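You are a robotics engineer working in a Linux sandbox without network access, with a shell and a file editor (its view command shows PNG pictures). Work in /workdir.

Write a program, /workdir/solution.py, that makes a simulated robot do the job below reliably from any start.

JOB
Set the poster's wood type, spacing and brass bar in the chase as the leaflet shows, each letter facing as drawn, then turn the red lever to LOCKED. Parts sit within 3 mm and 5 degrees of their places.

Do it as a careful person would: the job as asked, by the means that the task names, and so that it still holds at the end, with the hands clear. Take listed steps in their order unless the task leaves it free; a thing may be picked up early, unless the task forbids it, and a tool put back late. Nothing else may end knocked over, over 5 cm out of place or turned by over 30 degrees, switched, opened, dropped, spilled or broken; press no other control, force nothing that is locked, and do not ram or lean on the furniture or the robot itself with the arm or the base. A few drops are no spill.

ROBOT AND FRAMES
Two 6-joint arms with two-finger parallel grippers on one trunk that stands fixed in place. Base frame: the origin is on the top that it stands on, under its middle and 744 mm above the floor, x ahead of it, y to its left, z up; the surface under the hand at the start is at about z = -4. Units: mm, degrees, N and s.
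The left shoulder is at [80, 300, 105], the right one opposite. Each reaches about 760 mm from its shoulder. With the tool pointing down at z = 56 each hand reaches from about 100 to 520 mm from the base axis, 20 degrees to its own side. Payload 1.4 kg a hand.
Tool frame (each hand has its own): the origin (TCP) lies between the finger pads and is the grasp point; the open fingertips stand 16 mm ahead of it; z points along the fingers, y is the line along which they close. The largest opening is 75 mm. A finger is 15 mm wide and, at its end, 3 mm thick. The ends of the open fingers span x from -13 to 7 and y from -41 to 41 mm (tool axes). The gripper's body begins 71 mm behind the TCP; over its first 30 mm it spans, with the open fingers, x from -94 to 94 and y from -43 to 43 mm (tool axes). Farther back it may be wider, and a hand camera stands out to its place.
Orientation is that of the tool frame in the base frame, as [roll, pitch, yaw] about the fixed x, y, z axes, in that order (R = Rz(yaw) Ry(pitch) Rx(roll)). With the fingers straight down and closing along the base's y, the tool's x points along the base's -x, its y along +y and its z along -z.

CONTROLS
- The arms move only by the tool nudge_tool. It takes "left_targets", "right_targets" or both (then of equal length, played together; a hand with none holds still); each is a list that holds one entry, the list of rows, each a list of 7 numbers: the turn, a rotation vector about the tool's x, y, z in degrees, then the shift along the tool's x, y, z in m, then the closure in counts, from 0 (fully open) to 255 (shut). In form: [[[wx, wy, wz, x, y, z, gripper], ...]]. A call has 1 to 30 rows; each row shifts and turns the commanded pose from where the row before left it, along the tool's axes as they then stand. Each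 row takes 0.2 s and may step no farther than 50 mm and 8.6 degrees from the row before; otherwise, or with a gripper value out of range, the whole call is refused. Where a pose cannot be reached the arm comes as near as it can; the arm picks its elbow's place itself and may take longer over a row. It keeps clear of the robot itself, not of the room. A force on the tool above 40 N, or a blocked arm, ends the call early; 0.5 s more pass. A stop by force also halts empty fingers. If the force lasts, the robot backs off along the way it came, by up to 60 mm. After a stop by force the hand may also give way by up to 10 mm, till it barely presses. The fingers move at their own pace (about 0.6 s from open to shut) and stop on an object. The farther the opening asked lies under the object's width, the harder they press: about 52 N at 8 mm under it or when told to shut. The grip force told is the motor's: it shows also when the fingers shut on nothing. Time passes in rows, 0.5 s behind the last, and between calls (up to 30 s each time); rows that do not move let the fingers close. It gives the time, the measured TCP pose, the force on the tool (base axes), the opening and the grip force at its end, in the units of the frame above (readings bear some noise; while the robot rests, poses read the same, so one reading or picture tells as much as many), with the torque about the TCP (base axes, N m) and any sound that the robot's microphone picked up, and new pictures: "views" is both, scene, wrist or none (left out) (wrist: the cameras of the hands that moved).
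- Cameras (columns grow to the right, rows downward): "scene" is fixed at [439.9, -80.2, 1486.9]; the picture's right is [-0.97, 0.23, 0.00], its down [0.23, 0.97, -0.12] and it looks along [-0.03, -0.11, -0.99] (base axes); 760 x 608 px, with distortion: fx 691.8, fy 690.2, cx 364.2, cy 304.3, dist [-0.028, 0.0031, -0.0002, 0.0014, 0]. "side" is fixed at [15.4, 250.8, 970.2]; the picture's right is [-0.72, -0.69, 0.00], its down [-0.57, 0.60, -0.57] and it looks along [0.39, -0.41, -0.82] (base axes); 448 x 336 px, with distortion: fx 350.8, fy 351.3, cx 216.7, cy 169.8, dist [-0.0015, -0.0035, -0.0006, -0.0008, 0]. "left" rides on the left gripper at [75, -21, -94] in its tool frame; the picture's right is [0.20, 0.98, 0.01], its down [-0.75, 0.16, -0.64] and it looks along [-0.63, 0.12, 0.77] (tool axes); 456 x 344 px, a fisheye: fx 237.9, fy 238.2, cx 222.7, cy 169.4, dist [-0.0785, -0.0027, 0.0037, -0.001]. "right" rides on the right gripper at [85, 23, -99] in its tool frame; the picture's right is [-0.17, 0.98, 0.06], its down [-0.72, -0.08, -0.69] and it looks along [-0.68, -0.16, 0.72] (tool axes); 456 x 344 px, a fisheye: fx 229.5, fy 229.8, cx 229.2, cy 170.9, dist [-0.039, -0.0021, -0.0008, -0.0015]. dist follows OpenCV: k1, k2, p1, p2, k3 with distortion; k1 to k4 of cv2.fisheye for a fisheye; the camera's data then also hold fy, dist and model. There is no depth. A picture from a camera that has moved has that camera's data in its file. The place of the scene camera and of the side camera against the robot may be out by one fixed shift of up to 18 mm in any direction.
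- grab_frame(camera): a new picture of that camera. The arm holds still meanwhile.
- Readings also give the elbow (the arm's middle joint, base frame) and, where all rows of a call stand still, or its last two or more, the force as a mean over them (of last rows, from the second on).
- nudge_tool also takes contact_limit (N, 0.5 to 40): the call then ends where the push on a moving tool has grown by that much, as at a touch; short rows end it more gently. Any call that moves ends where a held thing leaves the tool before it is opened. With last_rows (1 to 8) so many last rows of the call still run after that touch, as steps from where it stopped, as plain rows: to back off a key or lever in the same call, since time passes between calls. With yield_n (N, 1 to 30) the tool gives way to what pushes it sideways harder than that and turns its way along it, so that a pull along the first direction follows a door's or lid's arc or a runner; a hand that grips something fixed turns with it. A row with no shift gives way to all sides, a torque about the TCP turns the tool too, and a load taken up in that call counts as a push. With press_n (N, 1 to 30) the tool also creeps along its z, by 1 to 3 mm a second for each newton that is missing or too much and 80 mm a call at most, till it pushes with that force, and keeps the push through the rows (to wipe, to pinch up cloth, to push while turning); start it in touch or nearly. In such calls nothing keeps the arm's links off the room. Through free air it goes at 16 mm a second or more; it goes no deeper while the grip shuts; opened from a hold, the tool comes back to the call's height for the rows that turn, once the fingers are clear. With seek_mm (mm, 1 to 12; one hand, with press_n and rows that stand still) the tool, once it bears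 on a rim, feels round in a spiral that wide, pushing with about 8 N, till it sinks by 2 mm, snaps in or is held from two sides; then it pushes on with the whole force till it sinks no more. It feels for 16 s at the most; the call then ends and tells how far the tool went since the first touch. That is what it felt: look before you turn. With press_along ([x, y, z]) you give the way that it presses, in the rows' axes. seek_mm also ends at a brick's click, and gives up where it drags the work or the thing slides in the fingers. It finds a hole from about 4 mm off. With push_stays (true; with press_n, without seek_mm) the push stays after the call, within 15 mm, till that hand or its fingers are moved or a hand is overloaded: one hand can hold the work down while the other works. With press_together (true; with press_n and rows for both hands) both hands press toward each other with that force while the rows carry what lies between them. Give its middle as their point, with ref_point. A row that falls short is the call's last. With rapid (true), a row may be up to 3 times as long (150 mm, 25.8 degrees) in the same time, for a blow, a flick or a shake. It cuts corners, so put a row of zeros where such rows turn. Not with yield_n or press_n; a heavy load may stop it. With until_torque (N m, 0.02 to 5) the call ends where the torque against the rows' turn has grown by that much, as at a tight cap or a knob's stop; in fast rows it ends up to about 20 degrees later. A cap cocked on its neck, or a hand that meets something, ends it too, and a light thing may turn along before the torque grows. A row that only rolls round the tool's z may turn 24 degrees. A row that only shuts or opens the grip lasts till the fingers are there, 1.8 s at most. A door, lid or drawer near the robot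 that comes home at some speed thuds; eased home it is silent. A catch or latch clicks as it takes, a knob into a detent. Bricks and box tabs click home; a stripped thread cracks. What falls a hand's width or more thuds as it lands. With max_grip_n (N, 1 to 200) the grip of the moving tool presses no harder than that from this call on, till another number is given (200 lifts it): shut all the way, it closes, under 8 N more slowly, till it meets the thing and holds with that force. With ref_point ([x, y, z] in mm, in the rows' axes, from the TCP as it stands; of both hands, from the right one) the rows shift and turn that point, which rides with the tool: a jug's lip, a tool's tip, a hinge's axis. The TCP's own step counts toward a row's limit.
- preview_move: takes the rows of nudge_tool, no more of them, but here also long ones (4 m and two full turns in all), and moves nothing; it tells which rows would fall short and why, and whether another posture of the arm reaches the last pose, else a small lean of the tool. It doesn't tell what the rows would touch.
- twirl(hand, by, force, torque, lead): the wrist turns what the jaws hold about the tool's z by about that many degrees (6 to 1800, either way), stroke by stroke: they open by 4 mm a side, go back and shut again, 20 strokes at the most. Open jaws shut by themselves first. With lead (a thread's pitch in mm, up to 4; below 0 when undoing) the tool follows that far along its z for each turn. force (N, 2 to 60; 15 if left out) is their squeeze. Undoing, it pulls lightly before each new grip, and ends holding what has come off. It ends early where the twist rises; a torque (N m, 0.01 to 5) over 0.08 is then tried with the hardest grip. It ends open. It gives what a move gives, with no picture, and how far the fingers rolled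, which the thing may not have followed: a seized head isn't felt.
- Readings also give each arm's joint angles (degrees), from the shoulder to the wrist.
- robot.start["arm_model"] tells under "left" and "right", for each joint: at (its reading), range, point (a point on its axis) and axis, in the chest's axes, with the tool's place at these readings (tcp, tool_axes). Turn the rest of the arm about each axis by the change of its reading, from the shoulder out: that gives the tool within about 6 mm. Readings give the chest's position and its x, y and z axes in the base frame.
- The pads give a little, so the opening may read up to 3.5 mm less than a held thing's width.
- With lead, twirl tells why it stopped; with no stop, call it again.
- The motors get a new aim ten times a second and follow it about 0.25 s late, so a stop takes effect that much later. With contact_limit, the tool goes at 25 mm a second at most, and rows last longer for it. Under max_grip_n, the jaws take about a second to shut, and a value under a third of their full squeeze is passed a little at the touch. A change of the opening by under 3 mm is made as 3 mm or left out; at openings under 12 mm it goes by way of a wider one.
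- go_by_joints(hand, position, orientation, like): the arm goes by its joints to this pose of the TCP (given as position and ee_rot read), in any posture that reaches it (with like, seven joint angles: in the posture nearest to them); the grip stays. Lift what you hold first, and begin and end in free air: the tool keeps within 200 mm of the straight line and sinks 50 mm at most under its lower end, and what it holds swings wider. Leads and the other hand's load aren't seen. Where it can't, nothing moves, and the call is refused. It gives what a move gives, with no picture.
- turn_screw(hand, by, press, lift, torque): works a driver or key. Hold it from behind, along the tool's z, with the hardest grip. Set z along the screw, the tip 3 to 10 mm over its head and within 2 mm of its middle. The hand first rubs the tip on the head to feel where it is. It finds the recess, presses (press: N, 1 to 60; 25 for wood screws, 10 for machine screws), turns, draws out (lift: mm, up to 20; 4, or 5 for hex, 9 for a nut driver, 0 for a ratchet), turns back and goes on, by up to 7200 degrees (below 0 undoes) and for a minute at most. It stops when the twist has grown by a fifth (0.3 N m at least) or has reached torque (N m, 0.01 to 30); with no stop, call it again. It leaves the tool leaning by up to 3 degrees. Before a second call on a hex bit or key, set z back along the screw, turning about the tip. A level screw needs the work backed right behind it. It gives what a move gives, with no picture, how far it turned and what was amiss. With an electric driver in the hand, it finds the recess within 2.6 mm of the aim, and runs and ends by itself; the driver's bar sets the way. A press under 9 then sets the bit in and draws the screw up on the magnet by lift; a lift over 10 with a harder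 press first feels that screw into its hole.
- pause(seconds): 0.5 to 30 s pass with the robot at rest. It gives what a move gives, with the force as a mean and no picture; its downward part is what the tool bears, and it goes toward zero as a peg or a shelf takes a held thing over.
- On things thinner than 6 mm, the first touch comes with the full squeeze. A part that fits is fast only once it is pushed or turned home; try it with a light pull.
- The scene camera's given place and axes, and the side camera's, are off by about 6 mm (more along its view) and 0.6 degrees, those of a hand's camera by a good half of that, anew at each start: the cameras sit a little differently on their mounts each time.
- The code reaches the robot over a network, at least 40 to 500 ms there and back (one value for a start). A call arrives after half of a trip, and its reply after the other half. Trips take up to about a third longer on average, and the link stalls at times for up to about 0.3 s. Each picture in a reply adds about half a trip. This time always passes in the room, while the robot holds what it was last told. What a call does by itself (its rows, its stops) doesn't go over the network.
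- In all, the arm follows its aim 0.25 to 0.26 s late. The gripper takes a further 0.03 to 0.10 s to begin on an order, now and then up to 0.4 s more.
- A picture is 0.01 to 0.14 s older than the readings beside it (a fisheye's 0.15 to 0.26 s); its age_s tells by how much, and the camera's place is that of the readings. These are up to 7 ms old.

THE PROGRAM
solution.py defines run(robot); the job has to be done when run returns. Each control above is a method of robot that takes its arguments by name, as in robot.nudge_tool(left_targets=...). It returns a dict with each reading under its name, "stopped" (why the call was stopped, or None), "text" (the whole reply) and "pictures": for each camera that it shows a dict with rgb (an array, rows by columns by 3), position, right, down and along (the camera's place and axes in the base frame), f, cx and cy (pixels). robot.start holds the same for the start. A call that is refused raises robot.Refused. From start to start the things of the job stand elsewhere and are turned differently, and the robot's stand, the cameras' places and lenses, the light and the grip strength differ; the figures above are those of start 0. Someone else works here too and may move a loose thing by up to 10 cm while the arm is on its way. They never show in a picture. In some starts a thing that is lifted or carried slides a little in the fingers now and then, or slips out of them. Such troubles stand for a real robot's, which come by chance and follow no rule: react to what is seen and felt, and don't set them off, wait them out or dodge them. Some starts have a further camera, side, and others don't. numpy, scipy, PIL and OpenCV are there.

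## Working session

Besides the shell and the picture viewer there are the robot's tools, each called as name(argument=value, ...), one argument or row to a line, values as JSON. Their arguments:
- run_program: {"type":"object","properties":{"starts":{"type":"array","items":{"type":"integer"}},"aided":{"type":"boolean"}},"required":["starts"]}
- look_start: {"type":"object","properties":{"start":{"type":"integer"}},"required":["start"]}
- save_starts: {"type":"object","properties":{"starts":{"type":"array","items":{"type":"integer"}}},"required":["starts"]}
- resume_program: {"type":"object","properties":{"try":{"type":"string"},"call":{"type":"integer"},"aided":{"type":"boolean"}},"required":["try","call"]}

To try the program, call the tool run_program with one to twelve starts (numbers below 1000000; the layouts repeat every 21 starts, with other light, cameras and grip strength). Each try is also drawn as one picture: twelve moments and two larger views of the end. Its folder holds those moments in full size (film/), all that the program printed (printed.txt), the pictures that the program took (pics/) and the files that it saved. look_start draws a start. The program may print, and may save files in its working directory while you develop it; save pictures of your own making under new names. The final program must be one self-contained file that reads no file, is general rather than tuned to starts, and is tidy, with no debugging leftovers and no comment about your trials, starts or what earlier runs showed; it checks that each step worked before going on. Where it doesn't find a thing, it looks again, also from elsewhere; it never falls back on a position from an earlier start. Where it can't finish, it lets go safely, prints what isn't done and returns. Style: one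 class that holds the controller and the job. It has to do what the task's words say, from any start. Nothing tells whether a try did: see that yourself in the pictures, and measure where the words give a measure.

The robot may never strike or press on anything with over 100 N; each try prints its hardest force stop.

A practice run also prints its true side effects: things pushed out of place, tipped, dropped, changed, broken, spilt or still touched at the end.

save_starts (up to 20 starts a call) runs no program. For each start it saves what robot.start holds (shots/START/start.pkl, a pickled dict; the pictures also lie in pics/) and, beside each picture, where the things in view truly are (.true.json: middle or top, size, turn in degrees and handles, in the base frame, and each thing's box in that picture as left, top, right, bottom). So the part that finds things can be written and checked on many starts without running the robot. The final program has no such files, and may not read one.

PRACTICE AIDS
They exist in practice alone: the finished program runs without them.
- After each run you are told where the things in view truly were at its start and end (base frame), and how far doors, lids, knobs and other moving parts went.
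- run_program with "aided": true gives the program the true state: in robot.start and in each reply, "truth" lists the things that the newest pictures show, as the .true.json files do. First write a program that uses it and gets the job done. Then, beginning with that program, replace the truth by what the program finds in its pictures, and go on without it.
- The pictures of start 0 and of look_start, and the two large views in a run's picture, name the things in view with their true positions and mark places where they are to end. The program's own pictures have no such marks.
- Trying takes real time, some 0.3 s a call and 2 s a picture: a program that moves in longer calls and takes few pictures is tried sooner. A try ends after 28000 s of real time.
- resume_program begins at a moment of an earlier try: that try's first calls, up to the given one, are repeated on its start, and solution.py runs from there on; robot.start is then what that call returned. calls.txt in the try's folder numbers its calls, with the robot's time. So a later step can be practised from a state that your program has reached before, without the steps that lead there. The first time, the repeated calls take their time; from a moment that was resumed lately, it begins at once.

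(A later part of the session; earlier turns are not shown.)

```bash
cd /workdir && sed -n 1,480p src/p6_job.py
```

```text
    def stance(self, spot, yaws, opening, margin=8, past=0):
        """An arm and a tool pose with the fingertips at a spot, or so far past it that the camera has it in plain
        view. The arm at work and its present turn come first, unless it would have to stretch."""
        options = []
        for arm, yaw, tilt in itertools.product(self.arms, yaws, TILTS):
            tool = shift(*spot) @ turn(z=yaw) @ shift(past) @ upright(tilt)
            swing = abs(wrap(yaw - yaw_of(self.tool(arm))))
            options.append((abs(tilt) / 10 + 2 * arm.parked + swing / 2 + self.stretch(arm, tool), arm, tool))
        for _, arm, tool in sorted(options, key=lambda option: option[0]):
            if self.reaches(arm, tool, opening, margin):
                arm.opening = opening
                return arm, tool
        raise RuntimeError('a place is out of reach')

    def stretch(self, arm, pose):
        return max(norm(self.from_foot(arm, pose[:3, 3])[:2]) - 410, 0) / 25

    def look_at(self, spot, yaws=range(0, 360, 45)):
        arm, tool = self.stance(at_height(spot[:2], 15), np.radians(yaws), WIDEST, 15, 45)
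        self.travel(arm, shift(z=HOVER) @ tool)
        return arm, self.look(arm)

    def inspect(self, arm, view, part):
        """Finds what a loose part is and how it lies against the hand, and what lies round it. Away from the
        chase, a small offset is taken for the arm's error."""
        sighted = norm(part.pose[:2, 3]) < 180 * self.scale and self.sight_chase(arm, view)
        others, family = self.low_things(part), next(family for family in FAMILIES if part.kind in family)
        own = screened(view, others, self.box(part))
        fits = [self.refit(view, part)] + identify(own, apply(part.pose, (0, 0, -self.box(part)[1][2])), 20, family)
        fits = [fit for fit in fits if fit and fit.misfit < 0.35 and clearance(fit.pose[:3, 3], others) > 3]
        fit = max(fits, key=lambda fit: fit.gain, default=None)
        if fit is None:
            self.shun(part)
            self.take_in(view)
            raise RuntimeError(f'the {part.kind} is not where it was')
        error = (part.pose - fit.pose)[:3, 3]
        fix = shift(z=error[2]) if sighted or norm(error[:2]) > 15 else shift(*error)
        part.kind, part.pose, part.sure = fit.kind, self.grounded(fix @ fit.pose, part), True
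        arm.fix, view.pose = fix @ arm.fix, fix @ view.pose
        self.take_in(view, part)

    def search(self, kind):
        """Looks for a missing part, step by step: from above, at parts it may be taken for, over the whole table."""
        for swing in (120, 90, 140):
            yield self.survey(swing)
        kinds = [part.kind for part in self.parts()]
        spare = {kind for kind in kinds if kinds.count(kind) > sum(slot.kind == kind for slot in self.slots)}
        doubtful = [part for part in self.loose if (part.kind in spare or not part.sure)
                    and any({part.kind, kind} <= set(family) for family in FAMILIES)]
        for part in sorted(doubtful, key=lambda part: (part.kind not in spare, kind not in part.rivals)):
            with contextlib.suppress(RuntimeError):
                self.inspect(*self.look_at(part.pose[:3, 3]), part)
            yield
        for spot in sorted(self.table_spots(130), key=norm):
            with contextlib.suppress(RuntimeError):
                self.take_in(self.look_at(spot)[1])
            yield

    def find(self, kind):
        for _ in itertools.chain([None], self.search(kind)):
            parts = [part for part in self.loose if part.kind == kind]
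            if parts:
                return sorted(parts, key=lambda part: (len(part.failed), norm(part.pose[:2, 3])))
        self.shunned = []
        raise RuntimeError(f'the {kind} is nowhere to be seen')

    # ------------------------------------------------------------ planning

    def lay_out(self):
        """The forme's slots. A line is built up from one wall, so that its wider end piece comes last."""
        far = INNER[0]
        for kinds in FORME:
            side = 1 if SIZE[kinds[0]][0] > SIZE[kinds[-1]][0] else -1
            edge, line = INNER[1], []
            for kind in kinds[::-side]:
                half = HALF[kind]
                pose = rescaled(shift(far - half[1], side * (edge - half[0]), half[2]) @ turn(z=-90 * DEG), self.scale)
                line.append(Record(kind=kind, pose=pose, side=side, before=line[-1] if line else None,
                                   last=len(line) == len(kinds) - 1, part=None, home=False))
                edge -= 2 * half[0]
            far -= SIZE[kinds[0]][1]
            self.lines.append(line)
            self.slots += line

    def way_in(self, slot):
        """A part's poses on its way in: come down beside its place, moved up to its neighbour, and laid down.
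        It is laid short of its slot, which leaves room for the far finger."""
        away = shift(y=-slot.side)[:3, 3]
        rest = shift(-4.2 if slot.kind == 'bar' else -SHORT * self.scale) @ slot.pose
        if SIZE[slot.kind][0] < 20:
            rest = shift(*11 * away) @ rest
            return shift(z=4) @ rest, shift(z=4) @ rest, rest
        if slot.kind in STRIPS:
            touch = shift(z=11 * self.scale) @ rest @ turn(y=-slot.side * 7 * DEG)
            return shift(-2.5, 9 * away[1], 5) @ touch, touch, rest
        touch = shift(z=WALL_TOP * self.scale + 2 if slot.last else 3) @ rest
        gap = (slot.before.part.pose - slot.before.pose)[:3, 3] @ away if slot.before else 0
        return shift(*(max(gap, 0) + 5) * away) @ touch, touch, rest

    def grips(self, part, skews=(0,)):
        """Ways to hold a part, the plain ones first. The seat is the part's pose in the tool's frame."""
        half, found = self.box(part)[1], []
        tips = (10.5, 13.5) if part.kind in GLYPH else (5.5, 8.5)
        offsets = (0, 14, -14, 22, -22, 35, -35) if part.kind in STRIPS else (0, 3, -3, 6, -6, 10, -10)
        for side, skew, tilt, offset, tip in itertools.product(range(4), skews, TILTS, offsets, tips):
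            width, length = 2 * half[1 - side % 2], half[side % 2]
            span = (width + 20 * abs(np.sin(skew * DEG))) / np.cos(skew * DEG)
            if span < WIDEST - 8 and abs(offset) + max(width / 2 * abs(np.tan(skew * DEG)), 5) < length:
                tool = (turn(z=side * 90 * DEG) @ shift(offset, 0, tip * self.scale - half[2]) @ turn(z=skew * DEG)
                        @ upright(tilt))
                cost = abs(tilt / 10) ** 1.5 + 3 * abs(offset) / length + (tip - tips[0]) / 1.5 + abs(skew) / 3
                found.append(Record(seat=inv(tool), side=side, skew=skew, tilt=tilt, width=width, span=span, cost=cost))
        return sorted(found, key=lambda grip: grip.cost)

    @staticmethod
    def leeway(grip, pose, things):
        """How far each finger can stand off a part that lies among things; 0 if there is no room."""
        tool = pose @ inv(grip.seat)
        return next((gap for gap in (8, 5, 3) if all(finger_clearance(tool, grip.span + k * gap, things) > gap / 3
                                                     for k in (2, 1))), 0)

    def ways_to_take(self, part, skews):
        """The arms and grips that can take a part from where it lies, best first."""
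        things = [box for box in self.low_things(part) if box_distance(part.pose[:3, 3], box) < 160]
        grips, beyond = [], set()
        for grip in self.grips(part, skews):
            gap = self.leeway(grip, part.pose, things)
            grip.cost += (8 - gap) ** 2 / 6 + 2 * part.failed.count(grip.side)
            grip.opening = min(grip.span + 2 * gap, WIDEST)
            grips += [grip] * (gap > 0)
        for arm, grip in sorted(itertools.product(self.arms, grips), key=lambda way: way[1].cost + way[0].parked / 2):
            alike = (arm.hand, grip.side, grip.skew, grip.tilt, round(grip.seat[0, 3] / 14))
            if alike not in beyond and self.reaches(arm, part.pose @ inv(grip.seat), grip.opening):
                yield arm, grip
            else:
                beyond.add(alike)

    def admits(self, slot, arm, seat, gap=2):
        """Whether a part that is held so can be brought to its slot."""
        if abs(seat[1, 1]) < 0.9:
            return False
        tools = [pose @ inv(seat) for pose in self.way_in(slot)]
        things = self.walls() + self.lever_boxes()
        if slot.before:
            things.append((slot.before.pose, HALF[slot.before.kind] * self.scale + (0, 30, 0)))
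        opening = SIZE[slot.kind][1] * self.scale + 6
        return (all(finger_clearance(tool, opening, things) > gap for tool in tools)
                and all(self.reaches(arm, shift(z=tools[2][2, 3] - tool[2, 3]) @ tool, opening) for tool in tools[::2]))

    @staticmethod
    def seats(kind, seat):
        """The seat, and for a part that looks the same when turned round, that one too."""
        return [seat, seat @ turn(z=np.pi)][:1 + (kind in EITHER_WAY)]

    def table_spots(self, step):
        grid = np.stack(np.meshgrid(np.arange(-400, 400, step), np.arange(-700, 700, step)), -1).reshape(-1, 2)
        return grid[self.on_table(grid) > 50]

    def unhandiness(self, part, arms, spots):
        """How ill spots suit a part that these arms are to take: too near, far or far back, or cramped."""
        room = np.min([box_distance(spots, box) for box in self.low_things(part) + self.tall_things()], 0)
        far = np.max([np.abs(norm(self.from_foot(arm, spots)[:, :2], axis=1) - 320) for arm in arms], 0)
        ahead = self.from_foot(arms[0], spots)[:, 0]
        return np.maximum(far, 80) + norm(spots, axis=1) / 5 - 2 * np.minimum(room, 70) - 2 * np.minimum(ahead, 60)

    def free_places(self, part, arms):
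        """Poses on the bare table for a part, the handiest for these arms first."""
        half, things = self.box(part)[1], self.low_things(part) + self.tall_things()
        things.append((np.eye(4), at_height(INNER * self.scale, 20)))
        spots = at_height(self.places, half[2] - BED * self.scale)
        room = np.min([box_distance(spots, box) for box in things], 0)
        spots = spots[(room > half[1] + 18) & (self.from_foot(arms[0], spots)[:, 0] > BODY_ZONE + 10)]
        for spot in spots[np.argsort(self.unhandiness(part, arms, spots))[:25]]:
            for yaw in np.arange(12) * 30 * DEG:
                pose = shift(*spot) @ turn(z=yaw)
                outline = dense(box_corners((pose, half))[:4], 8)
                if clearance(outline, things) > 16 and self.on_table(outline).min() > 25:
                    yield pose

    def plan(self, part, slot=None):
        """An arm and a grip to take a part with, and where to lay it if that grip can't bring it to the slot."""
        takes, sets = {}, {}
        for arm, grip in self.ways_to_take(part, (0,)):
            if takes and grip.cost > min(best.cost for _, best in takes.values()) + 4.5:
                break
            takes.setdefault((arm.hand, grip.side), (arm, grip))
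            if slot and any(self.admits(slot, arm, seat) for seat in self.seats(part.kind, grip.seat)):
                return arm, grip, None
        takes = list(takes.values())
        for grip, arm in itertools.product(self.grips(part) if slot and takes else [], self.arms):
            if sets and grip.cost > min(best.cost for _, best in sets.values()) + 2:
                break
            if (arm.hand, grip.side) not in sets and self.admits(slot, arm, grip.seat):
                sets[arm.hand, grip.side] = arm, grip
        pairs = itertools.product(takes, sets.values()) if slot else zip(takes, takes)
        for (arm, grip), (setter, hold) in sorted(pairs, key=lambda pair: pair[0][1].cost + pair[1][1].cost)[:12]:
            for pose in self.free_places(part, (arm, setter)):
                visits = [(arm, inv(grip.seat))] + [(setter, turn(z=a) @ inv(hold.seat)) for a in (-0.15, 0.15)]
                if all(self.reaches(visitor, pose @ tool, WIDEST, 12) for visitor, tool in visits):
                    return arm, grip, pose
        return None

    def plan_drag(self, part):
        """An arm, a grip that need not be square, and a handier place to which it can slide a part."""
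        half, things = self.box(part)[1], self.low_things(part)
        steps = at_height(list(itertools.product(range(-60, 61, 15), repeat=2)), 0)
        steps = steps[norm(steps, axis=1) > 20]
        outline = dense(box_corners((part.pose, half * (1, 1, 0.5)))[:4], 8)
        for arm, grip in itertools.islice(self.ways_to_take(part, (0, 12, -12, 24, -24, 36, -36)), 4):
            for step in steps[np.argsort(self.unhandiness(part, [arm], part.pose[:3, 3] + steps))]:
                way, tool = np.linspace(0, step, 6)[1:], part.pose @ inv(grip.seat)
                if (clearance(outline + way[:, None], things) > min(clearance(outline, things) - 1, 8)
                        and all(finger_clearance(shift(*to) @ tool, grip.span + 10, things) > 2 for to in way)
                        and self.on_table(outline + step).min() > 10
                        and self.reaches(arm, shift(*step) @ tool, grip.opening)):
                    return arm, grip, shift(*step) @ part.pose
        return None

    def plan_shove(self, part):
        """An arm, the pose of its shut fingers beside a part, and the step by which they shove it to a handier place."""
        (pose, half), things, options = self.box(part), self.low_things(part) + self.cards, []
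        outline = dense(box_corners((pose, half * (1, 1, 0.5)))[:4], 8)
        draws = self.random.uniform((-0.5, 45, -np.pi, -0.65, -0.65), (0.5, 85, np.pi, 0.65, 0.65), (3000, 5))
        for side, (askew, length, yaw, *slant) in enumerate(draws):
            track = pose @ turn(z=side * 90 * DEG + askew)
            tool = turn(*slant) @ turn(z=yaw) @ upright(0)
            x, y, z = apply(tool, finger_points(0)).reshape(-1, 3).T
            low, lead = z < z.min() + 7, x[z < z.min() + 2 * half[2] - 4].max()
            face = min(np.roll(half[:2], side) / (np.cos(askew), abs(np.sin(askew))))
            tool = track @ shift(-face - lead - 10, -y[low].mean(), 4 - half[2] - z.min()) @ tool
            options.append((30 * (norm(slant) + abs(askew)) + 3 * (lead - x[low].max()), tool, length * track[:3, 0]))
        ends = pose[:3, 3] + 0.85 * np.array([step for _, _, step in options])
        options = [(cost + ill, arm, tool, step) for arm in self.arms
                   for ill, (cost, tool, step) in zip(self.unhandiness(part, [arm], ends), options)]
        for _, arm, tool, step in sorted(options, key=lambda option: option[0])[:3000]:
            way = np.linspace(0, step, 9)[1:]
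            if (clearance(outline + way[:, None], things) > min(clearance(outline, things) - 1, 6)
                    and finger_clearance(tool, 0, things + [(pose, half)]) > 4 and self.on_table(outline + step).min() > 20
                    and all(finger_clearance(shift(*to) @ tool, 0, things) > 3 for to in way)
                    and all(self.reaches(arm, stop, 0, 10) for stop in (tool, shift(*step) @ tool))):
                return arm, inv(pose) @ tool, step
        return None

    # ------------------------------------------------------------ handling

    def rise(self, arm, height=HOVER):
        """Lifts the hand until the fingers and their load are at a height: straight up, where it can."""
        for _ in range(3):
            lowest = self.room(arm, arm.q, [])[1]
            if lowest < height - 7:
                tool = shift(z=height - lowest) @ self.tool(arm)
                out = arm.base[:3, :2] @ self.from_foot(arm, tool[:3, 3])[:2]
                ends = (shift(*aside * out / norm(out)) @ tool for aside in (0, -10, 10, -25, 25))
                self.line(arm, next((end for end in ends if self.solve(arm, shift(z=8) @ end, arm.q, 0) is not None), tool))

    def approach(self, arm, part, hold, opening):
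        """Brings the hand over a part and makes sure that it lies as planned; hold is the tool's pose against it."""
        kind, planned, arm.opening = part.kind, part.pose, opening
        self.travel(arm, shift(z=HOVER) @ planned @ hold)
        self.inspect(arm, self.look(arm), part)
        part.pose = min(self.seats(part.kind, part.pose), key=lambda pose: norm(between(planned, pose)[3:]))
        moved = between(planned, part.pose)
        if part.kind != kind or norm(moved[:3]) > 10 or norm(moved[3:]) > 12 * DEG:
            raise RuntimeError(f'the {kind} does not lie as it seemed to')
        return part.pose @ hold

    def shove(self, part, arm, hold, step):
        part.failed.append(None)
        tool = self.approach(arm, part, hold, 0)
        if finger_clearance(tool, 0, self.low_things()) < 2:
            raise RuntimeError(f'there is no room beside the {part.kind}')
        self.settle(arm, shift(z=24) @ tool, within=2)
        self.settle(arm, tool, within=2)
        self.forget(part)
        self.line(arm, shift(*step) @ tool, pace=5, force=(0, 0, 0))
        self.line(arm, shift(*0.85 * step) @ tool)
        self.rise(arm, HOVER + 8)
        self.take_in(self.look(arm))

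    def drag(self, part, arm, grip, place):
        self.pick(arm, part, grip)
        self.line(arm, shift(z=1.5) @ place @ inv(part.seat), pace=5, force=(0, 0, 0))
        self.let_go(arm, place, 6)

    def pick(self, arm, part, grip):
        part.failed.append(grip.side)
        kind, tool = part.kind, self.approach(arm, part, inv(grip.seat), grip.opening)
        gap = self.leeway(grip, part.pose, self.low_things(part))
        if not gap:
            raise RuntimeError(f'there is no room beside the {kind}')
        arm.opening = min(grip.opening, grip.span + 2 * gap)
        self.settle(arm, shift(z=18) @ tool, within=gap / 3)
        self.settle(arm, tool)
        self.grip(arm, 0)
        if kind == 'wide' and not grip.skew and abs(arm.width + 0.7 - 2 * self.box(part)[1][grip.side % 2]) < 1.5:
            part.pose = part.pose @ turn(z=90 * DEG)
            raise RuntimeError('the wide block lies the other way round')
        if not grip.width - 3.5 < arm.width < grip.span + 2:
            raise RuntimeError(f'the fingers did not close on the {kind}')
        moved = between(inv(grip.seat), inv(part.pose) @ self.tool(arm)) * (1, 0, 1, 0, 1, 0)
        part.seat, part.width, part.failed = inv(twist(moved)) @ grip.seat, grip.width, []
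        arm.load = part
        self.forget(part)

    def plain_ground(self, arm, tool):
        """A pose near this one from which the hand's camera sees the load against bare ground."""
        outline = dense(box_corners((tool @ arm.load.seat, self.box(arm.load)[1] + 5)), 3)
        way = outline - (tool @ arm.mount)[:3, 3]
        ground = np.vstack([outline + way * (z - outline[:, 2:]) / np.minimum(way[:, 2:], -1) for z in (0, 15)])
        steps = at_height(list(itertools.product(range(-135, 46, 15), range(-90, 91, 15))), 0)
        things = self.low_things() + self.cards
        clutter = (np.min([box_distance(ground + steps[:, None], box) for box in things], 0) < 4).mean(1)
        for step in steps[np.argsort(norm(steps, axis=1) + 900 * clutter)]:
            if self.reaches(arm, shift(*step[:2], -HOVER) @ tool, arm.load.width, 12):
                return shift(*step) @ tool
        return tool

    def sight_load(self, arm, view):
        """Finds whether the part has clearly slid in the fingers, and how far. The bar mirrors the fingers too much
        for that, and is left to touch."""
        part, tool = arm.load, self.tool(arm)
        if part.kind == 'bar':
            return
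        sigma = np.r_[np.abs(part.seat[:3, :3].T) @ (5, 0.5, 0.5), np.abs(part.seat[:3, :3].T) @ (0.003, 0.06, 0.003)]
        fit = fit_part(view, part.kind, tool @ part.seat, sigma, (3, 3, 2, 1.5, 1, 0.7, 0.7, 0.7))
        sigma = np.repeat((0.3, 0.005), 3) * (3 if part.kind in SPACERS else 1)
        unmoved = fit_part(view, part.kind, tool @ part.seat, sigma, (1, 0.7, 0.7))
        if fit and unmoved and fit.misfit < min(0.2, 0.65 * unmoved.misfit):
            slid = between(inv(part.seat), inv(fit.pose) @ tool) * (1, 0, 1, 0, 1, 0)
            if norm(slid[:3]) > 3.5 or norm(slid[3:]) > 6 * DEG:
                part.seat = inv(twist(slid)) @ part.seat

    def let_go(self, arm, rest, gap):
        """Opens the fingers from a part that is down, and lifts the hand."""
        part = arm.load
        self.relax(arm)
        part.pose = rest
        part.pose, arm.load = self.grounded(self.tool(arm) @ part.seat, part), None
        self.loose.append(part)
        self.grip(arm, min(arm.width + 1 + 2 * gap, WIDEST))
        self.rise(arm, HOVER + 8)

    def put_down(self, arm, rest):
        part = arm.load
        self.travel(arm, shift(z=HOVER) @ rest @ inv(part.seat))
        self.sight_load(arm, self.look(arm))
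        try:
            self.settle(arm, shift(z=8) @ rest @ inv(part.seat), within=3)
        except RuntimeError:
            self.places = self.places[norm(self.places - rest[:2, 3], axis=1) > 70]
            raise
        self.line(arm, shift(z=-7) @ rest @ inv(part.seat), pace=2, force=(0, 0, 0))
        self.let_go(arm, rest, 7)

    def height(self, arm):
        """How far the highest corner of the load's foot is over the bed."""
        return box_corners((self.tool(arm) @ arm.load.seat, self.box(arm.load)[1]))[:4, 2].max()

    def squeeze_in(self, arm, slot, entry, touch, rest):
        """Slides a line's last piece off the top of the wall into the gap, with a wiggle if it hangs."""
        hold = inv(arm.load.seat)
        for push, wiggle in ((3, (0,)), (4, (2, -2, 0)), (5, (-3, 3, 0))):
            self.line(arm, entry @ hold, pace=3, force=(0, 0, 0))
            for angle in wiggle:
                self.line(arm, touch @ turn(z=angle * DEG) @ hold, pace=2, force=(0, push * slot.side, 0))
            self.line(arm, shift(z=-5) @ rest @ hold, pace=2, force=(0, 2.5 * slot.side, 0))
            if self.height(arm) < 4.5:
                return
            self.line(arm, shift(z=4) @ touch @ hold, force=(0, 0, 0))

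    def insert(self, arm, slot):
        """Lays the held part in the chase, up against its neighbour."""
        part, (entry, touch, rest) = arm.load, self.way_in(slot)
        part.seat = max(self.seats(part.kind, part.seat), key=lambda seat: sum(
            self.admits(slot, arm, seat, gap) for gap in (-1, 1.5)))
        self.travel(arm, self.plain_ground(arm, shift(z=HOVER + rest[2, 3] - entry[2, 3]) @ entry @ inv(part.seat)))
        view, seat = self.look(arm), part.seat
        self.sight_chase(arm, view)
        self.sight_load(arm, view)
        if part.seat is not seat and not self.admits(slot, arm, part.seat, -1):
            raise RuntimeError(f'the {part.kind} has slid too far in the fingers')
        hold, sideways = inv(part.seat), slot.side * (entry[1, 3] != touch[1, 3])
        self.settle(arm, shift(z=34 + rest[2, 3] - entry[2, 3]) @ entry @ hold, within=2)
        self.settle(arm, entry @ hold, within=1.2 if slot.last else 1.5)
        if slot.last and slot.before:
            self.squeeze_in(arm, slot, shift(z=-6) @ entry, shift(z=-6) @ touch, rest)
        else:
            if part.kind in STRIPS:
                self.line(arm, shift(z=-5) @ entry @ hold, pace=3, force=(0, 0, 0))
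            if sideways:
                self.line(arm, touch @ hold, pace=2, force=(0, 3 * sideways, 0))
            self.line(arm, shift(z=-5) @ rest @ hold, pace=2, force=(0, 1.5 * sideways, 0))
        if self.height(arm) > (4.5 if slot.last else 7):
            raise RuntimeError(f'the {part.kind} does not go down')
        self.let_go(arm, rest, 4)
        slot.part = self.loose.pop()
        if sideways and slot.before:
            slot.before.part.pose[1, 3] = slot.before.pose[1, 3]
        if slot.last and part.kind not in GLYPH:
            above = self.tool(arm)
            for side in (-slot.side, slot.side)[:2 - bool(slot.before)]:
                self.sweep(slot, side)
            self.travel(arm, above)
        arm.opening = WIDEST
        self.check(arm, self.look(arm), [slot])

    def sight_slots(self, arm, view, slots):
        """Sees where the parts of these slots lie; gives the first slot whose part seems to be missing."""
        sighted, view.doubt = self.sight_chase(arm, view), 0.5
        for slot in slots:
            fit = self.refit(view, slot.part)
            if fit and fit.shown > 0.5 and fit.misfit < 0.3:
                slot.part.pose = self.grounded(fit.pose, slot.part)
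            elif sighted and fit and fit.shown > 0.6 and fit.misfit > 0.6:
                return slot
        return None

    def check(self, arm, view, slots):
        """Makes sure of the parts in these slots. From one that is missing on, they have to be set anew."""
        missing = self.sight_slots(arm, view, slots)
        for yaws in ((0, 30, 60), (-45, -75, 180)):
            missing = missing and self.sight_slots(*self.look_at(missing.part.pose[:3, 3], yaws), [missing])
        if missing:
            slots = list(itertools.dropwhile(lambda slot: slot is not missing, slots))
            self.loose += [slot.part for slot in slots[1:]]
            for slot in slots:
                slot.part, slot.home = None, False
            self.take_in(view)
            raise RuntimeError(f'the {missing.kind} is not in its place')

    def move(self, parts, slot=None):
        """Brings one of these parts to the slot, or else a step nearer: laid elsewhere, dragged or shoved."""
        for part in parts:
            plan = len(part.failed) < 3 and self.plan(part, slot)
            if plan:
                arm, grip, place = plan
                self.pick(arm, part, grip)
                self.rise(arm)
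                return self.insert(arm, slot) if place is None else self.put_down(arm, place)
        for part in parts:
            means = [(self.plan_drag, self.drag), (self.plan_shove, self.shove)]
            cramped = any(norm(self.from_foot(arm, part.pose[:3, 3])[:2]) < BODY_ZONE for arm in self.arms)
            for planner, action in means[::-1] if (cramped + len(part.failed) // 2) % 2 else means:
                plan = planner(part)
                if plan:
                    return action(part, *plan)
        part = parts[0]
        part.failed.append(None)
        if len(part.failed) > 2:
            self.shun(part)
        else:
            self.inspect(*self.look_at(part.pose[:3, 3]), part)
        raise RuntimeError(f'the {part.kind} cannot be taken')

    def poise(self, arm, tool):
        """Brings the shut fingertips down to a pose in or by the chase, from just over the type."""
        up = shift(z=22 * self.scale + 9 - apply(tool, finger_points(0))[..., 2].min())
        way = between(self.tool(arm), up @ tool)
        if norm(way[:3]) > 90 or norm(way[3:]) > 25 * DEG:
            self.travel(arm, shift(z=HOVER) @ tool)
        self.settle(arm, up @ tool, within=3.5)
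        self.settle(arm, tool, within=3)
        return up

    def sweep(self, slot, side):
        """Runs the fingertips in over a side wall, just above a low part: an end that lies on the wall slides off."""
        part, step = slot.part, shift(y=-side * 42)
        spot = np.array([part.pose[0, 3], side * (INNER[1] * self.scale + 26), 2 * self.box(part)[1][2] + 5])
        if clearance(spot, [self.box(other) for other in self.loose]) < 10:
            return
        arm, tool = self.stance(spot, (np.pi / 2, -np.pi / 2), 0)
        self.poise(arm, tool)
        self.line(arm, step @ tool, pace=4, force=(0, 0, 0))
        if norm(apply(self.tool(arm), PAD) - apply(step @ tool, PAD)) > 10:
            self.loose.append(part)
            slot.part = None
            raise RuntimeError(f'the {part.kind} is caught on the wall')
        self.rise(arm)

    def push(self, slot, across):
```

```bash
cd /workdir && sed -n 480,630p src/p6_job.py; cat src/p9_tail.py; cat dev.py; cat build.sh; cat ed.py
```

```text
    def push(self, slot, across):
        """Pushes a part toward the far wall with the shut fingertips, which feel where it comes to rest."""
        part, half, edge = slot.part, self.box(slot.part)[1], INNER[1] * self.scale - 13
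        spot = np.array([part.pose[0, 3] - half[1] - 10, np.clip(part.pose[1, 3] + across, -edge, edge), 6])
        if clearance(np.linspace(spot, spot + (20, 0, 0), 5), self.lever_boxes()[1:]) < 12:
            spot[2] = CAM_TOP * self.scale + 3.5
        arm, tool = self.stance(spot, (np.pi / 2, -np.pi / 2), 0)
        up = self.poise(arm, tool)
        length = slot.pose[0, 3] - half[1] - 2 - spot[0]
        self.line(arm, shift(length) @ tool, pace=4, force=(4, 0, 0))
        gone = (apply(self.tool(arm), PAD) - apply(tool, PAD))[0]
        if gone < length + 6:
            part.pose[0, 3] = slot.pose[0, 3] + min(gone - length, 0)
            gone -= 6
            self.line(arm, shift(gone) @ tool, pace=3)
        self.line(arm, shift(gone) @ up @ tool)

    def push_home(self, line):
        for slot in line:
            for across in () if slot.home else (35, -35) if slot.kind in STRIPS else (0,):
                self.push(slot, across * self.scale)
        self.check(*self.look_at(line[0].pose[:3, 3] * (1, 0, 0), (0, 30, -30, 180)), line)
        for slot in line:
            miss = between(slot.pose, slot.part.pose)
            slot.home = abs(miss[1]) < 3.5 and abs(wrap(miss[5], np.pi)) < 5 * DEG

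    def sight_lever(self):
        arm, view = self.look_at(PIVOT * self.scale)
        self.sight_chase(arm, view, 3)
        angles = np.arange(90, 275) * DEG
        spokes = np.linspace(16, 32, 9)[:, None, None] * np.c_[np.cos(angles), np.sin(angles)]
        rgb = sample(view.image, pixels(view, at_height(PIVOT + spokes, LEVER_TOP - 4) * self.scale))
        red = ((rgb[..., 0] - rgb[..., 1]) / (rgb.sum(2) + 0.1)).mean(0)
        if red.max() < 0.08:
            raise RuntimeError('the lever is not in sight')
        self.lever = np.average(angles, weights=np.maximum(red - red.max() / 2, 0))

    def turn_lever(self):
        """Grips the lever and turns it toward LOCKED, harder where it resists, as far as its stop."""
        self.sight_lever()
        angles, best = np.arange(self.lever, LOCKED + 20 * DEG, 10 * DEG), (1, None, None)
        for tilt, arm, side in itertools.product(TILTS, self.arms, (np.pi, 0)):
            hold = shift(26 * self.scale, 0, 10.5 * self.scale) @ turn(z=side) @ upright(tilt)
            span = len(list(itertools.takewhile(lambda a: self.reaches(arm, self.lever_pose(a) @ hold, 22), angles)))
            best = max(best, (span, arm, hold), key=lambda option: option[0])
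        span, arm, hold = best
        if arm is None:
            raise RuntimeError('the lever is out of reach')
        tool = self.lever_pose(self.lever) @ hold
        arm.opening = 22
        self.travel(arm, shift(z=HOVER) @ tool)
        self.settle(arm, shift(z=15) @ tool, within=2.5)
        self.settle(arm, tool)
        self.grip(arm, 0)
        effort = 0
        while effort <= (3 if self.lever > LOCKED - 8 * DEG else 12) and self.lever < angles[span - 1] - 5 * DEG:
            before, goal = self.lever, min(self.lever + 15 * DEG, angles[span - 1])
            self.line(arm, self.lever_pose(goal) @ hold, force=effort * self.lever_pose(before)[:3, 1],
                      torque=(0, 0, 25 * effort))
            pad = apply(self.tool(arm) @ inv(hold), (26 * self.scale, 0, 14 * self.scale))[:2] - PIVOT * self.scale
            self.lever = np.arctan2(pad[1], pad[0]) % (2 * np.pi)
            say('LEVER', self.lever / DEG, yaw_of(self.tool(arm) @ inv(hold)) % (2 * np.pi) / DEG, norm(pad), effort)
            effort += 3 * (self.lever - before < 3 * DEG)
        self.relax(arm)
        self.grip(arm, 22)
        self.rise(arm)
        self.sight_lever()
        self.locked = self.lever > LOCKED - 6 * DEG

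    # ----------------------------------------------------------------- job

    def recover(self):
        """Gets the hands empty and up after a step that went wrong."""
        for arm in self.arms:
            if arm.parked:
                continue
            self.relax(arm)
            lost = arm.load and arm.width < arm.load.width - 6
            if lost:
                arm.load = None
            if not arm.load and arm.opening == 0 and arm.width > 3:
                self.grip(arm, min(arm.width + 10, WIDEST))
            self.rise(arm)
            if arm.load:
                hold = inv(arm.load.seat)
                place = next((pose for pose in self.free_places(arm.load, [arm]) if self.reaches(arm, pose @ hold, WIDEST)), None)
                if place is None:
                    raise RuntimeError(f'there is no place to lay the {arm.load.kind}')
                self.put_down(arm, place)
            if lost:
                self.survey()

    def next_step(self):
        strays = [part for part in self.loose if (np.abs(part.pose[:2, 3]) < INNER * self.scale).all()]
        if strays:
            return self.move(strays)
        for line in self.lines:
            for slot in line:
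                if not slot.part:
                    return self.move(self.find(slot.kind), slot)
            if not all(slot.home for slot in line):
                return self.push_home(line)
        return self.turn_lever()

    def progress(self):
        return sum(bool(slot.part) + slot.home for slot in self.slots)

    def work(self):
        best, tries, trouble = 0, 0, None
        while not self.locked:
            try:
                if trouble:
                    self.recover()
                trouble = None
                self.next_step()
            except (RuntimeError, self.robot.Refused) as error:
                trouble = error
                say('TROUBLE', error)
            best, tries = (self.progress(), 0) if self.progress() > best else (best, tries + 1)
            if tries > 11:
                raise RuntimeError(trouble or 'a step does not succeed')

    def give_up_load(self, arm):
        """Lowers the load where the hand is until it bears on something, and lets go."""
        for _ in range(30):
            goal = shift(z=-8) @ self.tool(arm)
            self.line(arm, goal, pace=2, force=(0, 0, 0))
            if self.tool(arm)[2, 3] - goal[2, 3] > 6:
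                break
        self.let_go(arm, arm.load.pose, 7)

    def run(self):
        try:
            self.find_workplace()
            self.lay_out()
            self.survey()
            self.work()
        except (RuntimeError, self.robot.Refused) as error:
            undone = ', '.join(slot.kind for slot in self.slots if not slot.home) if self.slots else 'all parts'
            print(f'Stopped: {error}. Not set: {undone or "none"}. The lever is not locked.')
        with contextlib.suppress(RuntimeError, self.robot.Refused):
            self.recover()
        for arm in self.arms:
            with contextlib.suppress(RuntimeError, self.robot.Refused):
                if arm.load:
                    self.give_up_load(arm)
                self.park(arm)



def run(robot):
    Typesetter(robot).run()


# ===================== development hooks (not part of the final program)
import pickle, time, traceback
DEBUG = None; T0 = time.time()
np.set_printoptions(suppress=True, linewidth=200, precision=2)
LOG = open('log.txt', 'w'); VIEWS = []; CALLS = []
def say(*a): print(len(CALLS), *a, file=LOG, flush=True)
def P(T): return '(%.1f %.1f %.1f y%.1f t%.1f)' % (*T[:3, 3], yaw_of(T) / DEG, np.arccos(min(abs(T[2, 2]), 1)) / DEG)
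class Tap:
    def __init__(s, r): s.r = r; s.start = r.start; s.Refused = r.Refused; s.t = 0
    def __getattr__(s, n):
        def f(**k):
            if time.time() - T0 > 3000: raise SystemError('dev time limit')
            t = time.time(); out = getattr(s.r, n)(**k); s.t += time.time() - t
            CALLS.append((n, k, out)); return out
        return f
def snapshot(s):
    return pickle.dumps({k: v for k, v in vars(s).items() if k not in ('robot', 'reading')})
_fe = fit_edges
def fit_edges(view, camera, edges, sigma, reaches):
    f = _fe(view, camera, edges, sigma, reaches); d = between(camera, f.pose)
    say('   edges', edges.__name__, f.hits, '%.2f' % f.share, d[:3], d[3:] / DEG); return f
class Dev(Typesetter):
    def send(s, arm, poses, views='none'):
        g = arm.goal
        try: super().send(arm, poses, views)
        finally: say('      mv', arm.hand[0], len(poses), 'T' if s.touching else '', P(s.tool(arm)), s.tool(arm)[:3, 3] - s.posture(arm, g)[0][:3, 3], 'dq', (arm.q - g) / DEG, 'bias [] e%.0f' % (arm.q[2] / DEG), 'w', arm.width, s.reading[arm.hand + '_ft_force'], s.reading['stopped'] or '', *[l for l in s.reading['text'].split('\n') if not l.startswith(('left_', 'right_', 'chest', 't:', 'left joints', 'right joints', 'truth'))]); s.touching = True
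    touching = True
    def follow(s, arm, path, touching=False):
        s.touching = touching; super().follow(arm, path, touching)
    def look(s, arm):
        v = super().look(arm); VIEWS.append((len(CALLS), arm.hand, snapshot(s))); say('  look', len(VIEWS) - 1, arm.hand); return v
    def overhead(s, pose):
        v = super().overhead(pose); VIEWS.append((len(CALLS), 'scene', snapshot(s))); say('  look', len(VIEWS) - 1, 'scene'); return v
    def calibrate(s, arm, d):
        super().calibrate(arm, d); say('  cal', arm.hand, len(arm.sightings), arm.errors[:3], arm.errors[3:] / DEG, '%.4f' % s.scale)
    def take_in(s, view, *a, **k):
        old = list(s.loose); r = super().take_in(view, *a, **k)
        say('  take_in', len(s.loose), 'gone', *[p.kind + P(p.pose) for p in old if not any(p is o for o in s.loose)], 'new', *[p.kind + P(p.pose) for p in s.loose if not any(p is o for o in old)]); return r
    def refit(s, view, part):
        f = super().refit(view, part); say('   refit', part.kind, F(f, part.pose)); return f
    def inspect(s, arm, view, part):
        super().inspect(arm, view, part); say(' INSPECT', part.kind, P(part.pose), 'fix', s.tool(arm)[:3, 3] - (inv(arm.fix) @ s.tool(arm))[:3, 3])
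    def plan(s, part, slot=None):
        t = time.time(); r = super().plan(part, slot)
        say('PLAN', part.kind, P(part.pose), r and (r[0].hand, r[1].side, r[1].skew, r[1].tilt, '%.1f' % r[1].cost, r[1].seat[:3, 3], r[2] is not None and P(r[2])), '%.1fs' % (time.time() - t), 't', s.reading['t']); return r
    def plan_shove(s, part):
        t = time.time(); r = super().plan_shove(part)
        say('SHOVE', part.kind, P(part.pose), r and (r[0].hand, s.from_foot(r[0], part.pose[:3, 3]), P(part.pose @ r[1]), r[2]), '%.1fs' % (time.time() - t)); return r
    def plan_drag(s, part):
        t = time.time(); r = super().plan_drag(part)
        say('DRAG', part.kind, P(part.pose), r and (r[0].hand, r[1].side, r[1].skew, r[1].tilt, P(r[2])), '%.1fs' % (time.time() - t)); return r
    def sight_load(s, arm, view):
        seat = arm.load.seat
        try: return super().sight_load(arm, view)
        finally: say(' LOAD' if seat is arm.load.seat else ' SLID', arm.load.kind, between(seat, arm.load.seat) / (1, 1, 1, DEG, DEG, DEG), 'w %.1f' % (arm.width - arm.load.width))
    def let_go(s, arm, rest, *a):
        d = between(rest, s.tool(arm) @ arm.load.seat); say(' DOWN', arm.load.kind, d[:3], d[3:] / DEG); super().let_go(arm, rest, *a)
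    def push(s, slot, *a):
        s.felt = None; super().push(slot, *a); say(' PUSHED', slot.kind, '%.1f' % (s.felt[0] - slot.pose[0, 3] + s.box(slot.part)[1][1] + 2), 'z %.1f' % s.felt[2])
    def line(s, arm, tool, **k):
        super().line(arm, tool, **k)
        if k.get('force') is not None: s.felt = apply(s.tool(arm), PAD); s.felt[2] -= apply(tool, PAD)[2]
def F(f, T):
    if f is None: return 'none'
    d = between(T, f.pose); return '%s %s mis %.2f hue %.2f shown %.2f %s' % (d[:3], d[3:] / DEG, f.misfit, f.hue_misfit, f.shown, 'ok' if plausible(f) else 'BAD')
_fp, LAST = fit_part, [None]
def fit_part(*a, **k):
    LAST[0] = _fp(*a, **k); return LAST[0]
def run(robot):
    t = time.time(); tap = Tap(robot); d = Dev(tap)
    try: job(d)
    except Exception: say(traceback.format_exc()); print(traceback.format_exc()[-600:])
    say('time %.0f in calls %.0f sim %s' % (time.time() - t, tap.t, d.reading['t']))
    for n, k, out in CALLS:
        for p in out.get('pictures', {}).values(): p['rgb'] = cv2.imencode('.png', p['rgb'])[1]
    pickle.dump((robot.start, CALLS, VIEWS), open('log.pkl', 'wb'))
def job(d): d.run()
#!/bin/bash
cd /workdir; cat src/p*.py dev.py "$@" > solution.py; python3 -m py_compile solution.py
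python3 chk.py
import glob
def _find(a):
    hits=[p for p in sorted(glob.glob('/workdir/src/p*.py'))+['/workdir/dev.py'] if a in open(p).read()]
    assert hits,('NOT FOUND',a); return hits[0]
def rep(a,new):
    p=_find(a); s=open(p).read(); assert s.count(a)==1,('MANY',a); open(p,'w').write(s.replace(a,new))
def sub(a,b,new):
    p=_find(a); s=open(p).read(); i=s.index(a); j=s.index(b,i+len(a)); open(p,'w').write(s[:i]+new+s[j:])
```

```bash
cd /workdir && sed -n 168,245p src/p5_class.py; cat plotstate.py; cat lib.py
```

```text
        boxes = [(shift(21.2, 0, LEVER_TOP / 2), (14.3, LEVER_WIDTH / 2, LEVER_TOP / 2))]
        boxes += [(shift(-1.8, 3.2, CAM_TOP / 2) @ turn(z=k * 30 * DEG), (12.8, 3.4, CAM_TOP / 2)) for k in range(6)]
        return [(self.lever_pose(self.lever) @ rescaled(pose, self.scale), np.multiply(half, self.scale))
                for pose, half in boxes]

    def stands(self):
        """The robot's own fixed pieces: the low ones and the tall ones."""
        feet = [apply(self.corrections(arm, arm.errors, 0)[0], arm.chain.point[0])[:2] for arm in self.arms]
        heading = turn(z=wrap(np.arctan2(*(feet[0] - feet[1])[::-1]) - np.pi / 2, np.pi))
        *feet, middle = [shift(*foot, -BED * self.scale) @ heading for foot in feet + [np.mean(feet, 0)]]
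        middle = middle @ shift(-self.arms[0].chain.point[0, 0])
        low = [(foot @ shift(z=3), np.array([37, 101, 3])) for foot in feet]
        tall = [(middle @ turn(y=-MAST_LEAN) @ shift(z=450), np.array([24, 24, 450]))]
        for spoke in (turn(z=k * 45 * DEG) for k in range(4)):
            low.append((middle @ spoke @ shift(z=10), np.array([53, 22, 10])))
            tall += [(pose @ spoke @ shift(z=55), np.array([36, 15, 55])) for pose in feet + [middle]]
        return low, tall

    def low_things(self, but=None):
        return self.walls() + self.lever_boxes() + self.stands()[0] + [self.box(part) for part in self.parts(but)]

    def tall_things(self):
        return self.stands()[1] + [(pose @ shift(70), half + (70, 0, 0)) for pose, half in self.cards]

    def room(self, arm, q, things, opening=WIDEST):
        """How far the arm with its load stays from tall things and from itself, and how low it comes."""
        tool, joints = self.posture(arm, q)
        camera, wrist = arm.mount[:3, 3], np.array(WRIST) + (0, 0, 30)
        hand = [(finger_points(opening)[:, 1::2].reshape(-1, 3), 0), (np.linspace(camera, wrist, 6), 8), ([camera], 18),
                (list(itertools.product((-78, -44, -10), (-29, 0, 29), (-86,))), 17), ([wrist + (0, 0, 20)], 35)]
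        if arm.load:
            hand.append((dense(box_corners((arm.load.seat, HALF[arm.load.kind] * self.scale)), 5), 0))
        balls = [(apply(tool, points), radius) for points, radius in hand]
        in_hand = sum(len(points) for points, _ in balls)
        balls += [(np.linspace(joints[2], joints[3], 6), 40), (joints[4:], 40)]
        points = np.vstack([points for points, _ in balls])
        radii = np.concatenate([[radius] * len(points) for points, radius in balls])
        upper_arm, heights = np.linspace(joints[1], joints[2], 12), points[:, 2] - radii
        gaps = [box_distance(points, box) - radii for box in things]
        gaps += [norm(points[:in_hand, None] - upper_arm, axis=-1).min(1) - radii[:in_hand] - 38, heights[radii > 0] - 12]
        return min(gap.min() for gap in gaps), heights.min()

    @staticmethod
    def from_foot(arm, points):
        return apply(inv(arm.base), points) - arm.chain.point[0]

    def reaches(self, arm, tool, opening, margin=4):
        """Whether the tool can come down to that pose from above. Near its own body the robot has the last word."""
        ahead, aside, _ = self.from_foot(arm, tool[:3, 3])
        if np.hypot(ahead, aside) > 650:
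            return False
        stops, things = [None], self.tall_things()
        for pose in (shift(z=HOVER) @ tool, tool):
            stops.append(self.solve(arm, pose, stops[-1]))
            if stops[-1] is None or stops[-1][2] < STRETCHED or self.room(arm, stops[-1], things, opening)[0] < margin:
                return False
        if ahead > BODY_ZONE:
            return True
        self.make_way(arm)
        stops += [self.solve(arm, shift(-4, y, -4) @ tool, stops[-1], margin=0) for y in (-4, 4)]
        return all(q is not None for q in stops[1:]) and bool(self.route(arm, stops[1], opening, 20, stops[2:]))

    def arc(self, arm, stops):
        """A path through joint positions on which the tool rides a little higher than at the stops."""
        path = []
        for a, b in zip(stops, stops[1:]):
            start, end = (forward(arm.chain, q)[:3, 3] for q in (a, b))
            n = int(max(norm(b - a) / (7 * DEG), norm(end - start) / 30)) + 1
            for t in np.arange(1, n) / n:
                q = a + (b - a) * t
                tool, points, axes = links(arm.chain, q)
                rise = np.cross(axes, tool[:3, 3] - points)[:, 2] * (0, 1, 1, 0, 0, 0)
                height = start[2] + (end[2] - start[2]) * t + min(12, 6 * n * min(t, 1 - t))
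                path.append(q + rise * max(height - tool[2, 3], 0) / (rise @ rise))
            path.append(b)
        return path

    def clear_paths(self, arm, goal, opening, margin):
from lib import *
def plot(d,extra=(),c=(0,0),R=330,s=1.2):
    im=np.full((int(2*R*s),int(2*R*s),3),235,np.uint8)
    f=lambda p:((np.stack([R-(p[...,1]-c[1]),R-(p[...,0]-c[0])],-1))*s).astype(np.int32)
    for b,col in [(b,(90,90,90)) for b in d.low_things()]+[(b,(200,0,0)) for b in d.tall_things()]:
        cv2.polylines(im,[f(box_corners(b)[:4])],True,col,1)
    for p in d.parts(): text(im,p.kind[:2],f(p.pose[:3,3])-(6,-4),(0,0,200))
    cv2.polylines(im,[f(d.table)],True,(0,150,0),1)
    for pts in extra:
        for p in f(pts): cv2.circle(im,tuple(int(v) for v in p),1,(255,0,255),-1)
    return im
import glob
_s=''.join(open(_f).read() for _f in sorted(glob.glob('/workdir/src/p*.py'))); open('/tmp/all.py','w').write(_s); exec(compile(_s,'/tmp/all.py','exec')); say=print
from util import load,sheet,up,gam,dots,text,pickle
np.set_printoptions(suppress=True,linewidth=200,precision=2)
SCALE={0:1.143,1:1.044,2:1.028,3:1.12,4:.982,5:1.029,6:1.143,7:1.081,8:.994,9:1.093,10:1.071}
DEBUG=[0]
def P(T): return '(%.1f %.1f %.1f y%.1f t%.1f)' % (*T[:3, 3], yaw_of(T) / DEG, np.arccos(min(abs(T[2, 2]), 1)) / DEG)
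_R={}
def runlog(run):
    if run not in _R: _R.clear(); _R[run]=pickle.load(open(f'/workdir/runs/{run}/log.pkl','rb'))
    return _R[run]
def reply(run,n):
    out=dict(runlog(run)[1][n-1][2]); out['pictures']={k:{**p,'rgb':cv2.imdecode(p['rgb'],1)} for k,p in out.get('pictures',{}).items()}; return out
class Off(Typesetter):
    def __init__(s): pass
    def follow(s,*a,**k): pass
    def send(s,*a,**k): pass
    def park(s,*a,**k): pass
def state(run,i):
    """controller state at look i, its arm and the view (hand views only)"""
    start,C,V=runlog(run); n,hand,snap=V[i]; d=Off(); vars(d).update(pickle.loads(snap)); r=reply(run,n)
    d.robot=Record(start=start,grab_frame=lambda camera:r,preview_move=lambda **k:dict(text='')); d.reading=r
    if hand=='scene': return d,None,None
    arm=[a for a in d.arms if a.hand==hand][0]; return d,arm,d.look(arm)
def show(v,parts=(),s=1,hid=True):
    im=np.clip(v.image*190,0,255).astype(np.uint8)
    if hid: im[v.hidden]=im[v.hidden]*[.6,.8,.6]+[0,30,0]
    im=up(im,s) if s!=1 else im
    for p in parts:
        c=box_corners((p.pose,HALF[p.kind]*v.scale)); uv=(pixels(v,dense(c[4:],6))+.5)*s-.5
        cv2.polylines(im,[(uv*16).astype(np.int32)],True,(0,0,255),1,cv2.LINE_AA,4); text(im,p.kind[:3],uv.max(0),(255,0,0))
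    return im
```

```bash
cd /workdir && export OMP_NUM_THREADS=1; grep -E "SHOVE|DRAG|PLAN T|TROUBLE|take_in|scene" runs/022_start16/log.txt | cut -c1-260 | sed -n 1,70p
```

```text
3   look 0 scene
56   look 15 scene
56   take_in 12 gone new bar(100.1 -206.4 2.1 y81.6 t0.0) T(-184.2 -3.2 6.5 y-117.0 t0.0) reglet(24.6 -419.5 2.1 y106.7 t0.0) A(35.8 -301.2 6.5 y-157.1 t0.0) A(-188.9 -194.1 6.5 y-73.6 t0.0) 9(-51.9 -291.3 6.5 y116.5 t0.0) R(-147.7 -403.6 6.5 y-119.2 t0.0) R(-
60   take_in 12 gone new
139 PLAN T (-184.2 -3.2 6.5 y-117.0 t0.0) None 34.6s t 249.1
148 SHOVE T (-184.2 -3.2 6.5 y-117.0 t0.0) ('left', array([ 73.13, -70.76, -58.4 ]), '(-187.6 -39.8 13.9 y1.6 t34.1)', array([ 5.55, 68.55,  0.  ])) 5.7s
151   take_in 11 gone new
157   take_in 11 gone new T(-181.0 52.0 6.5 y-96.4 t0.0)
157 PLAN T (-181.0 52.0 6.5 y-96.4 t0.0) None 0.8s t 279.0
164 SHOVE T (-181.0 52.0 6.5 y-96.4 t0.0) ('left', array([ 75.51, -15.53, -58.61]), '(-174.9 86.2 13.8 y38.5 t17.7)', array([ -5.96, -76.66,   0.  ])) 3.8s
167   take_in 11 gone new
173   take_in 11 gone new T(-191.4 -7.6 6.5 y-97.6 t0.0)
241 PLAN T (-191.4 -7.6 6.5 y-97.6 t0.0) None 28.4s t 342.9
247 SHOVE T (-191.4 -7.6 6.5 y-97.6 t0.0) ('left', array([ 66.05, -75.19, -58.37]), '(-197.1 -41.3 13.4 y-19.3 t31.8)', array([16.39, 59.49,  0.  ])) 3.6s
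250   take_in 11 gone new
256   take_in 10 gone M(-208.0 -77.7 6.5 y164.8 t0.0) new T(-179.8 39.6 6.5 y-101.8 t0.0)
256 PLAN T (-179.8 39.6 6.5 y-101.8 t0.0) None 0.8s t 369.4
258 SHOVE T (-179.8 39.6 6.5 y-101.8 t0.0) ('left', array([ 76.9 , -27.9 , -58.57]), '(-172.4 74.1 13.8 y61.8 t26.5)', array([ -4.98, -84.47,   0.  ])) 2.8s
261   take_in 10 gone new
268   take_in 12 gone new T(-180.7 -32.0 6.5 y-83.0 t0.0) bar(-390.2 -150.5 2.1 y90.5 t0.0) M(-287.3 -118.6 6.5 y166.0 t0.0)
348 PLAN T (-180.7 -32.0 6.5 y-83.0 t0.0) None 28.7s t 436.5
351 SHOVE T (-180.7 -32.0 6.5 y-83.0 t0.0) ('right', array([ 77.14, 500.53, -58.31]), '(-166.4 1.3 15.5 y58.4 t24.8)', array([-23.31, -61.89,   0.  ])) 2.9s
355   take_in 12 gone new
362   take_in 12 gone new T(-200.7 -78.0 6.5 y-93.2 t0.0)
394 PLAN T (-200.7 -78.0 6.5 y-93.2 t0.0) ('left', 0, 0, -10, '1.0', array([-0.45,  0.  , 15.38]), False) 15.2s t 495.0
397   take_in 12 gone new
419   look 32 scene
419   take_in 18 gone bar(100.1 -206.4 2.1 y81.6 t0.0) reglet(24.6 -419.5 2.1 y106.7 t0.0) A(35.8 -301.2 6.5 y-157.1 t0.0) A(-188.9 -194.1 6.5 y-73.6 t0.0) 9(-51.9 -291.3 6.5 y116.5 t0.0) R(-147.7 -403.6 6.5 y-119.2 t0.0) R(-65.8 -182.7 6.5 y-13.5 t0.0) P(68.5
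422   take_in 18 gone new
442   take_in 17 gone new
459   take_in 16 gone new
480   take_in 15 gone new
502   take_in 15 gone new
564   take_in 14 gone new
615   take_in 13 gone new
637   take_in 12 gone new
659   look 58 scene
659   take_in 12 gone bar(100.1 -206.4 2.1 y81.6 t0.0) reglet(24.7 -419.6 2.1 y106.6 t0.0) Y(-1.3 299.7 6.5 y40.1 t0.0) A(34.5 -300.8 6.5 y-156.3 t0.0) 9(-51.9 -291.4 6.5 y116.5 t0.0) R(-147.6 -403.6 6.5 y-119.2 t0.0) M(-287.2 -116.5 6.5 y166.0 t0.0) narrow(44
664   look 59 scene
664   take_in 12 gone bar(100.2 -206.4 2.1 y81.6 t0.0) Y(-1.2 299.9 6.5 y40.0 t0.0) reglet(24.7 -419.6 2.1 y106.6 t0.0) A(35.8 -301.5 6.5 y-157.1 t0.0) 9(-51.9 -291.3 6.5 y116.4 t0.0) R(-147.7 -403.6 6.5 y-119.2 t0.0) M(-287.3 -116.5 6.5 y166.0 t0.0) narrow(44
669   look 60 scene
669   take_in 13 gone bar(100.1 -206.3 2.1 y81.6 t0.0) Y(-1.3 299.9 6.5 y39.9 t0.0) reglet(24.7 -419.5 2.1 y106.6 t0.0) A(35.8 -301.6 6.5 y-157.3 t0.0) 9(-52.0 -291.4 6.5 y116.7 t0.0) R(-147.6 -403.6 6.5 y-119.2 t0.0) M(-287.2 -116.6 6.5 y166.1 t0.0) narrow(44
674   take_in 13 gone new
750   take_in 12 gone new
771   take_in 11 gone new
834   take_in 10 gone new
852   take_in 10 gone new
900   take_in 9 gone new
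919   take_in 8 gone new
938   take_in 7 gone new
956   take_in 6 gone new
972 TROUBLE the A does not go down
985   take_in 6 gone new
1006   take_in 5 gone new
1059   take_in 4 gone new
```

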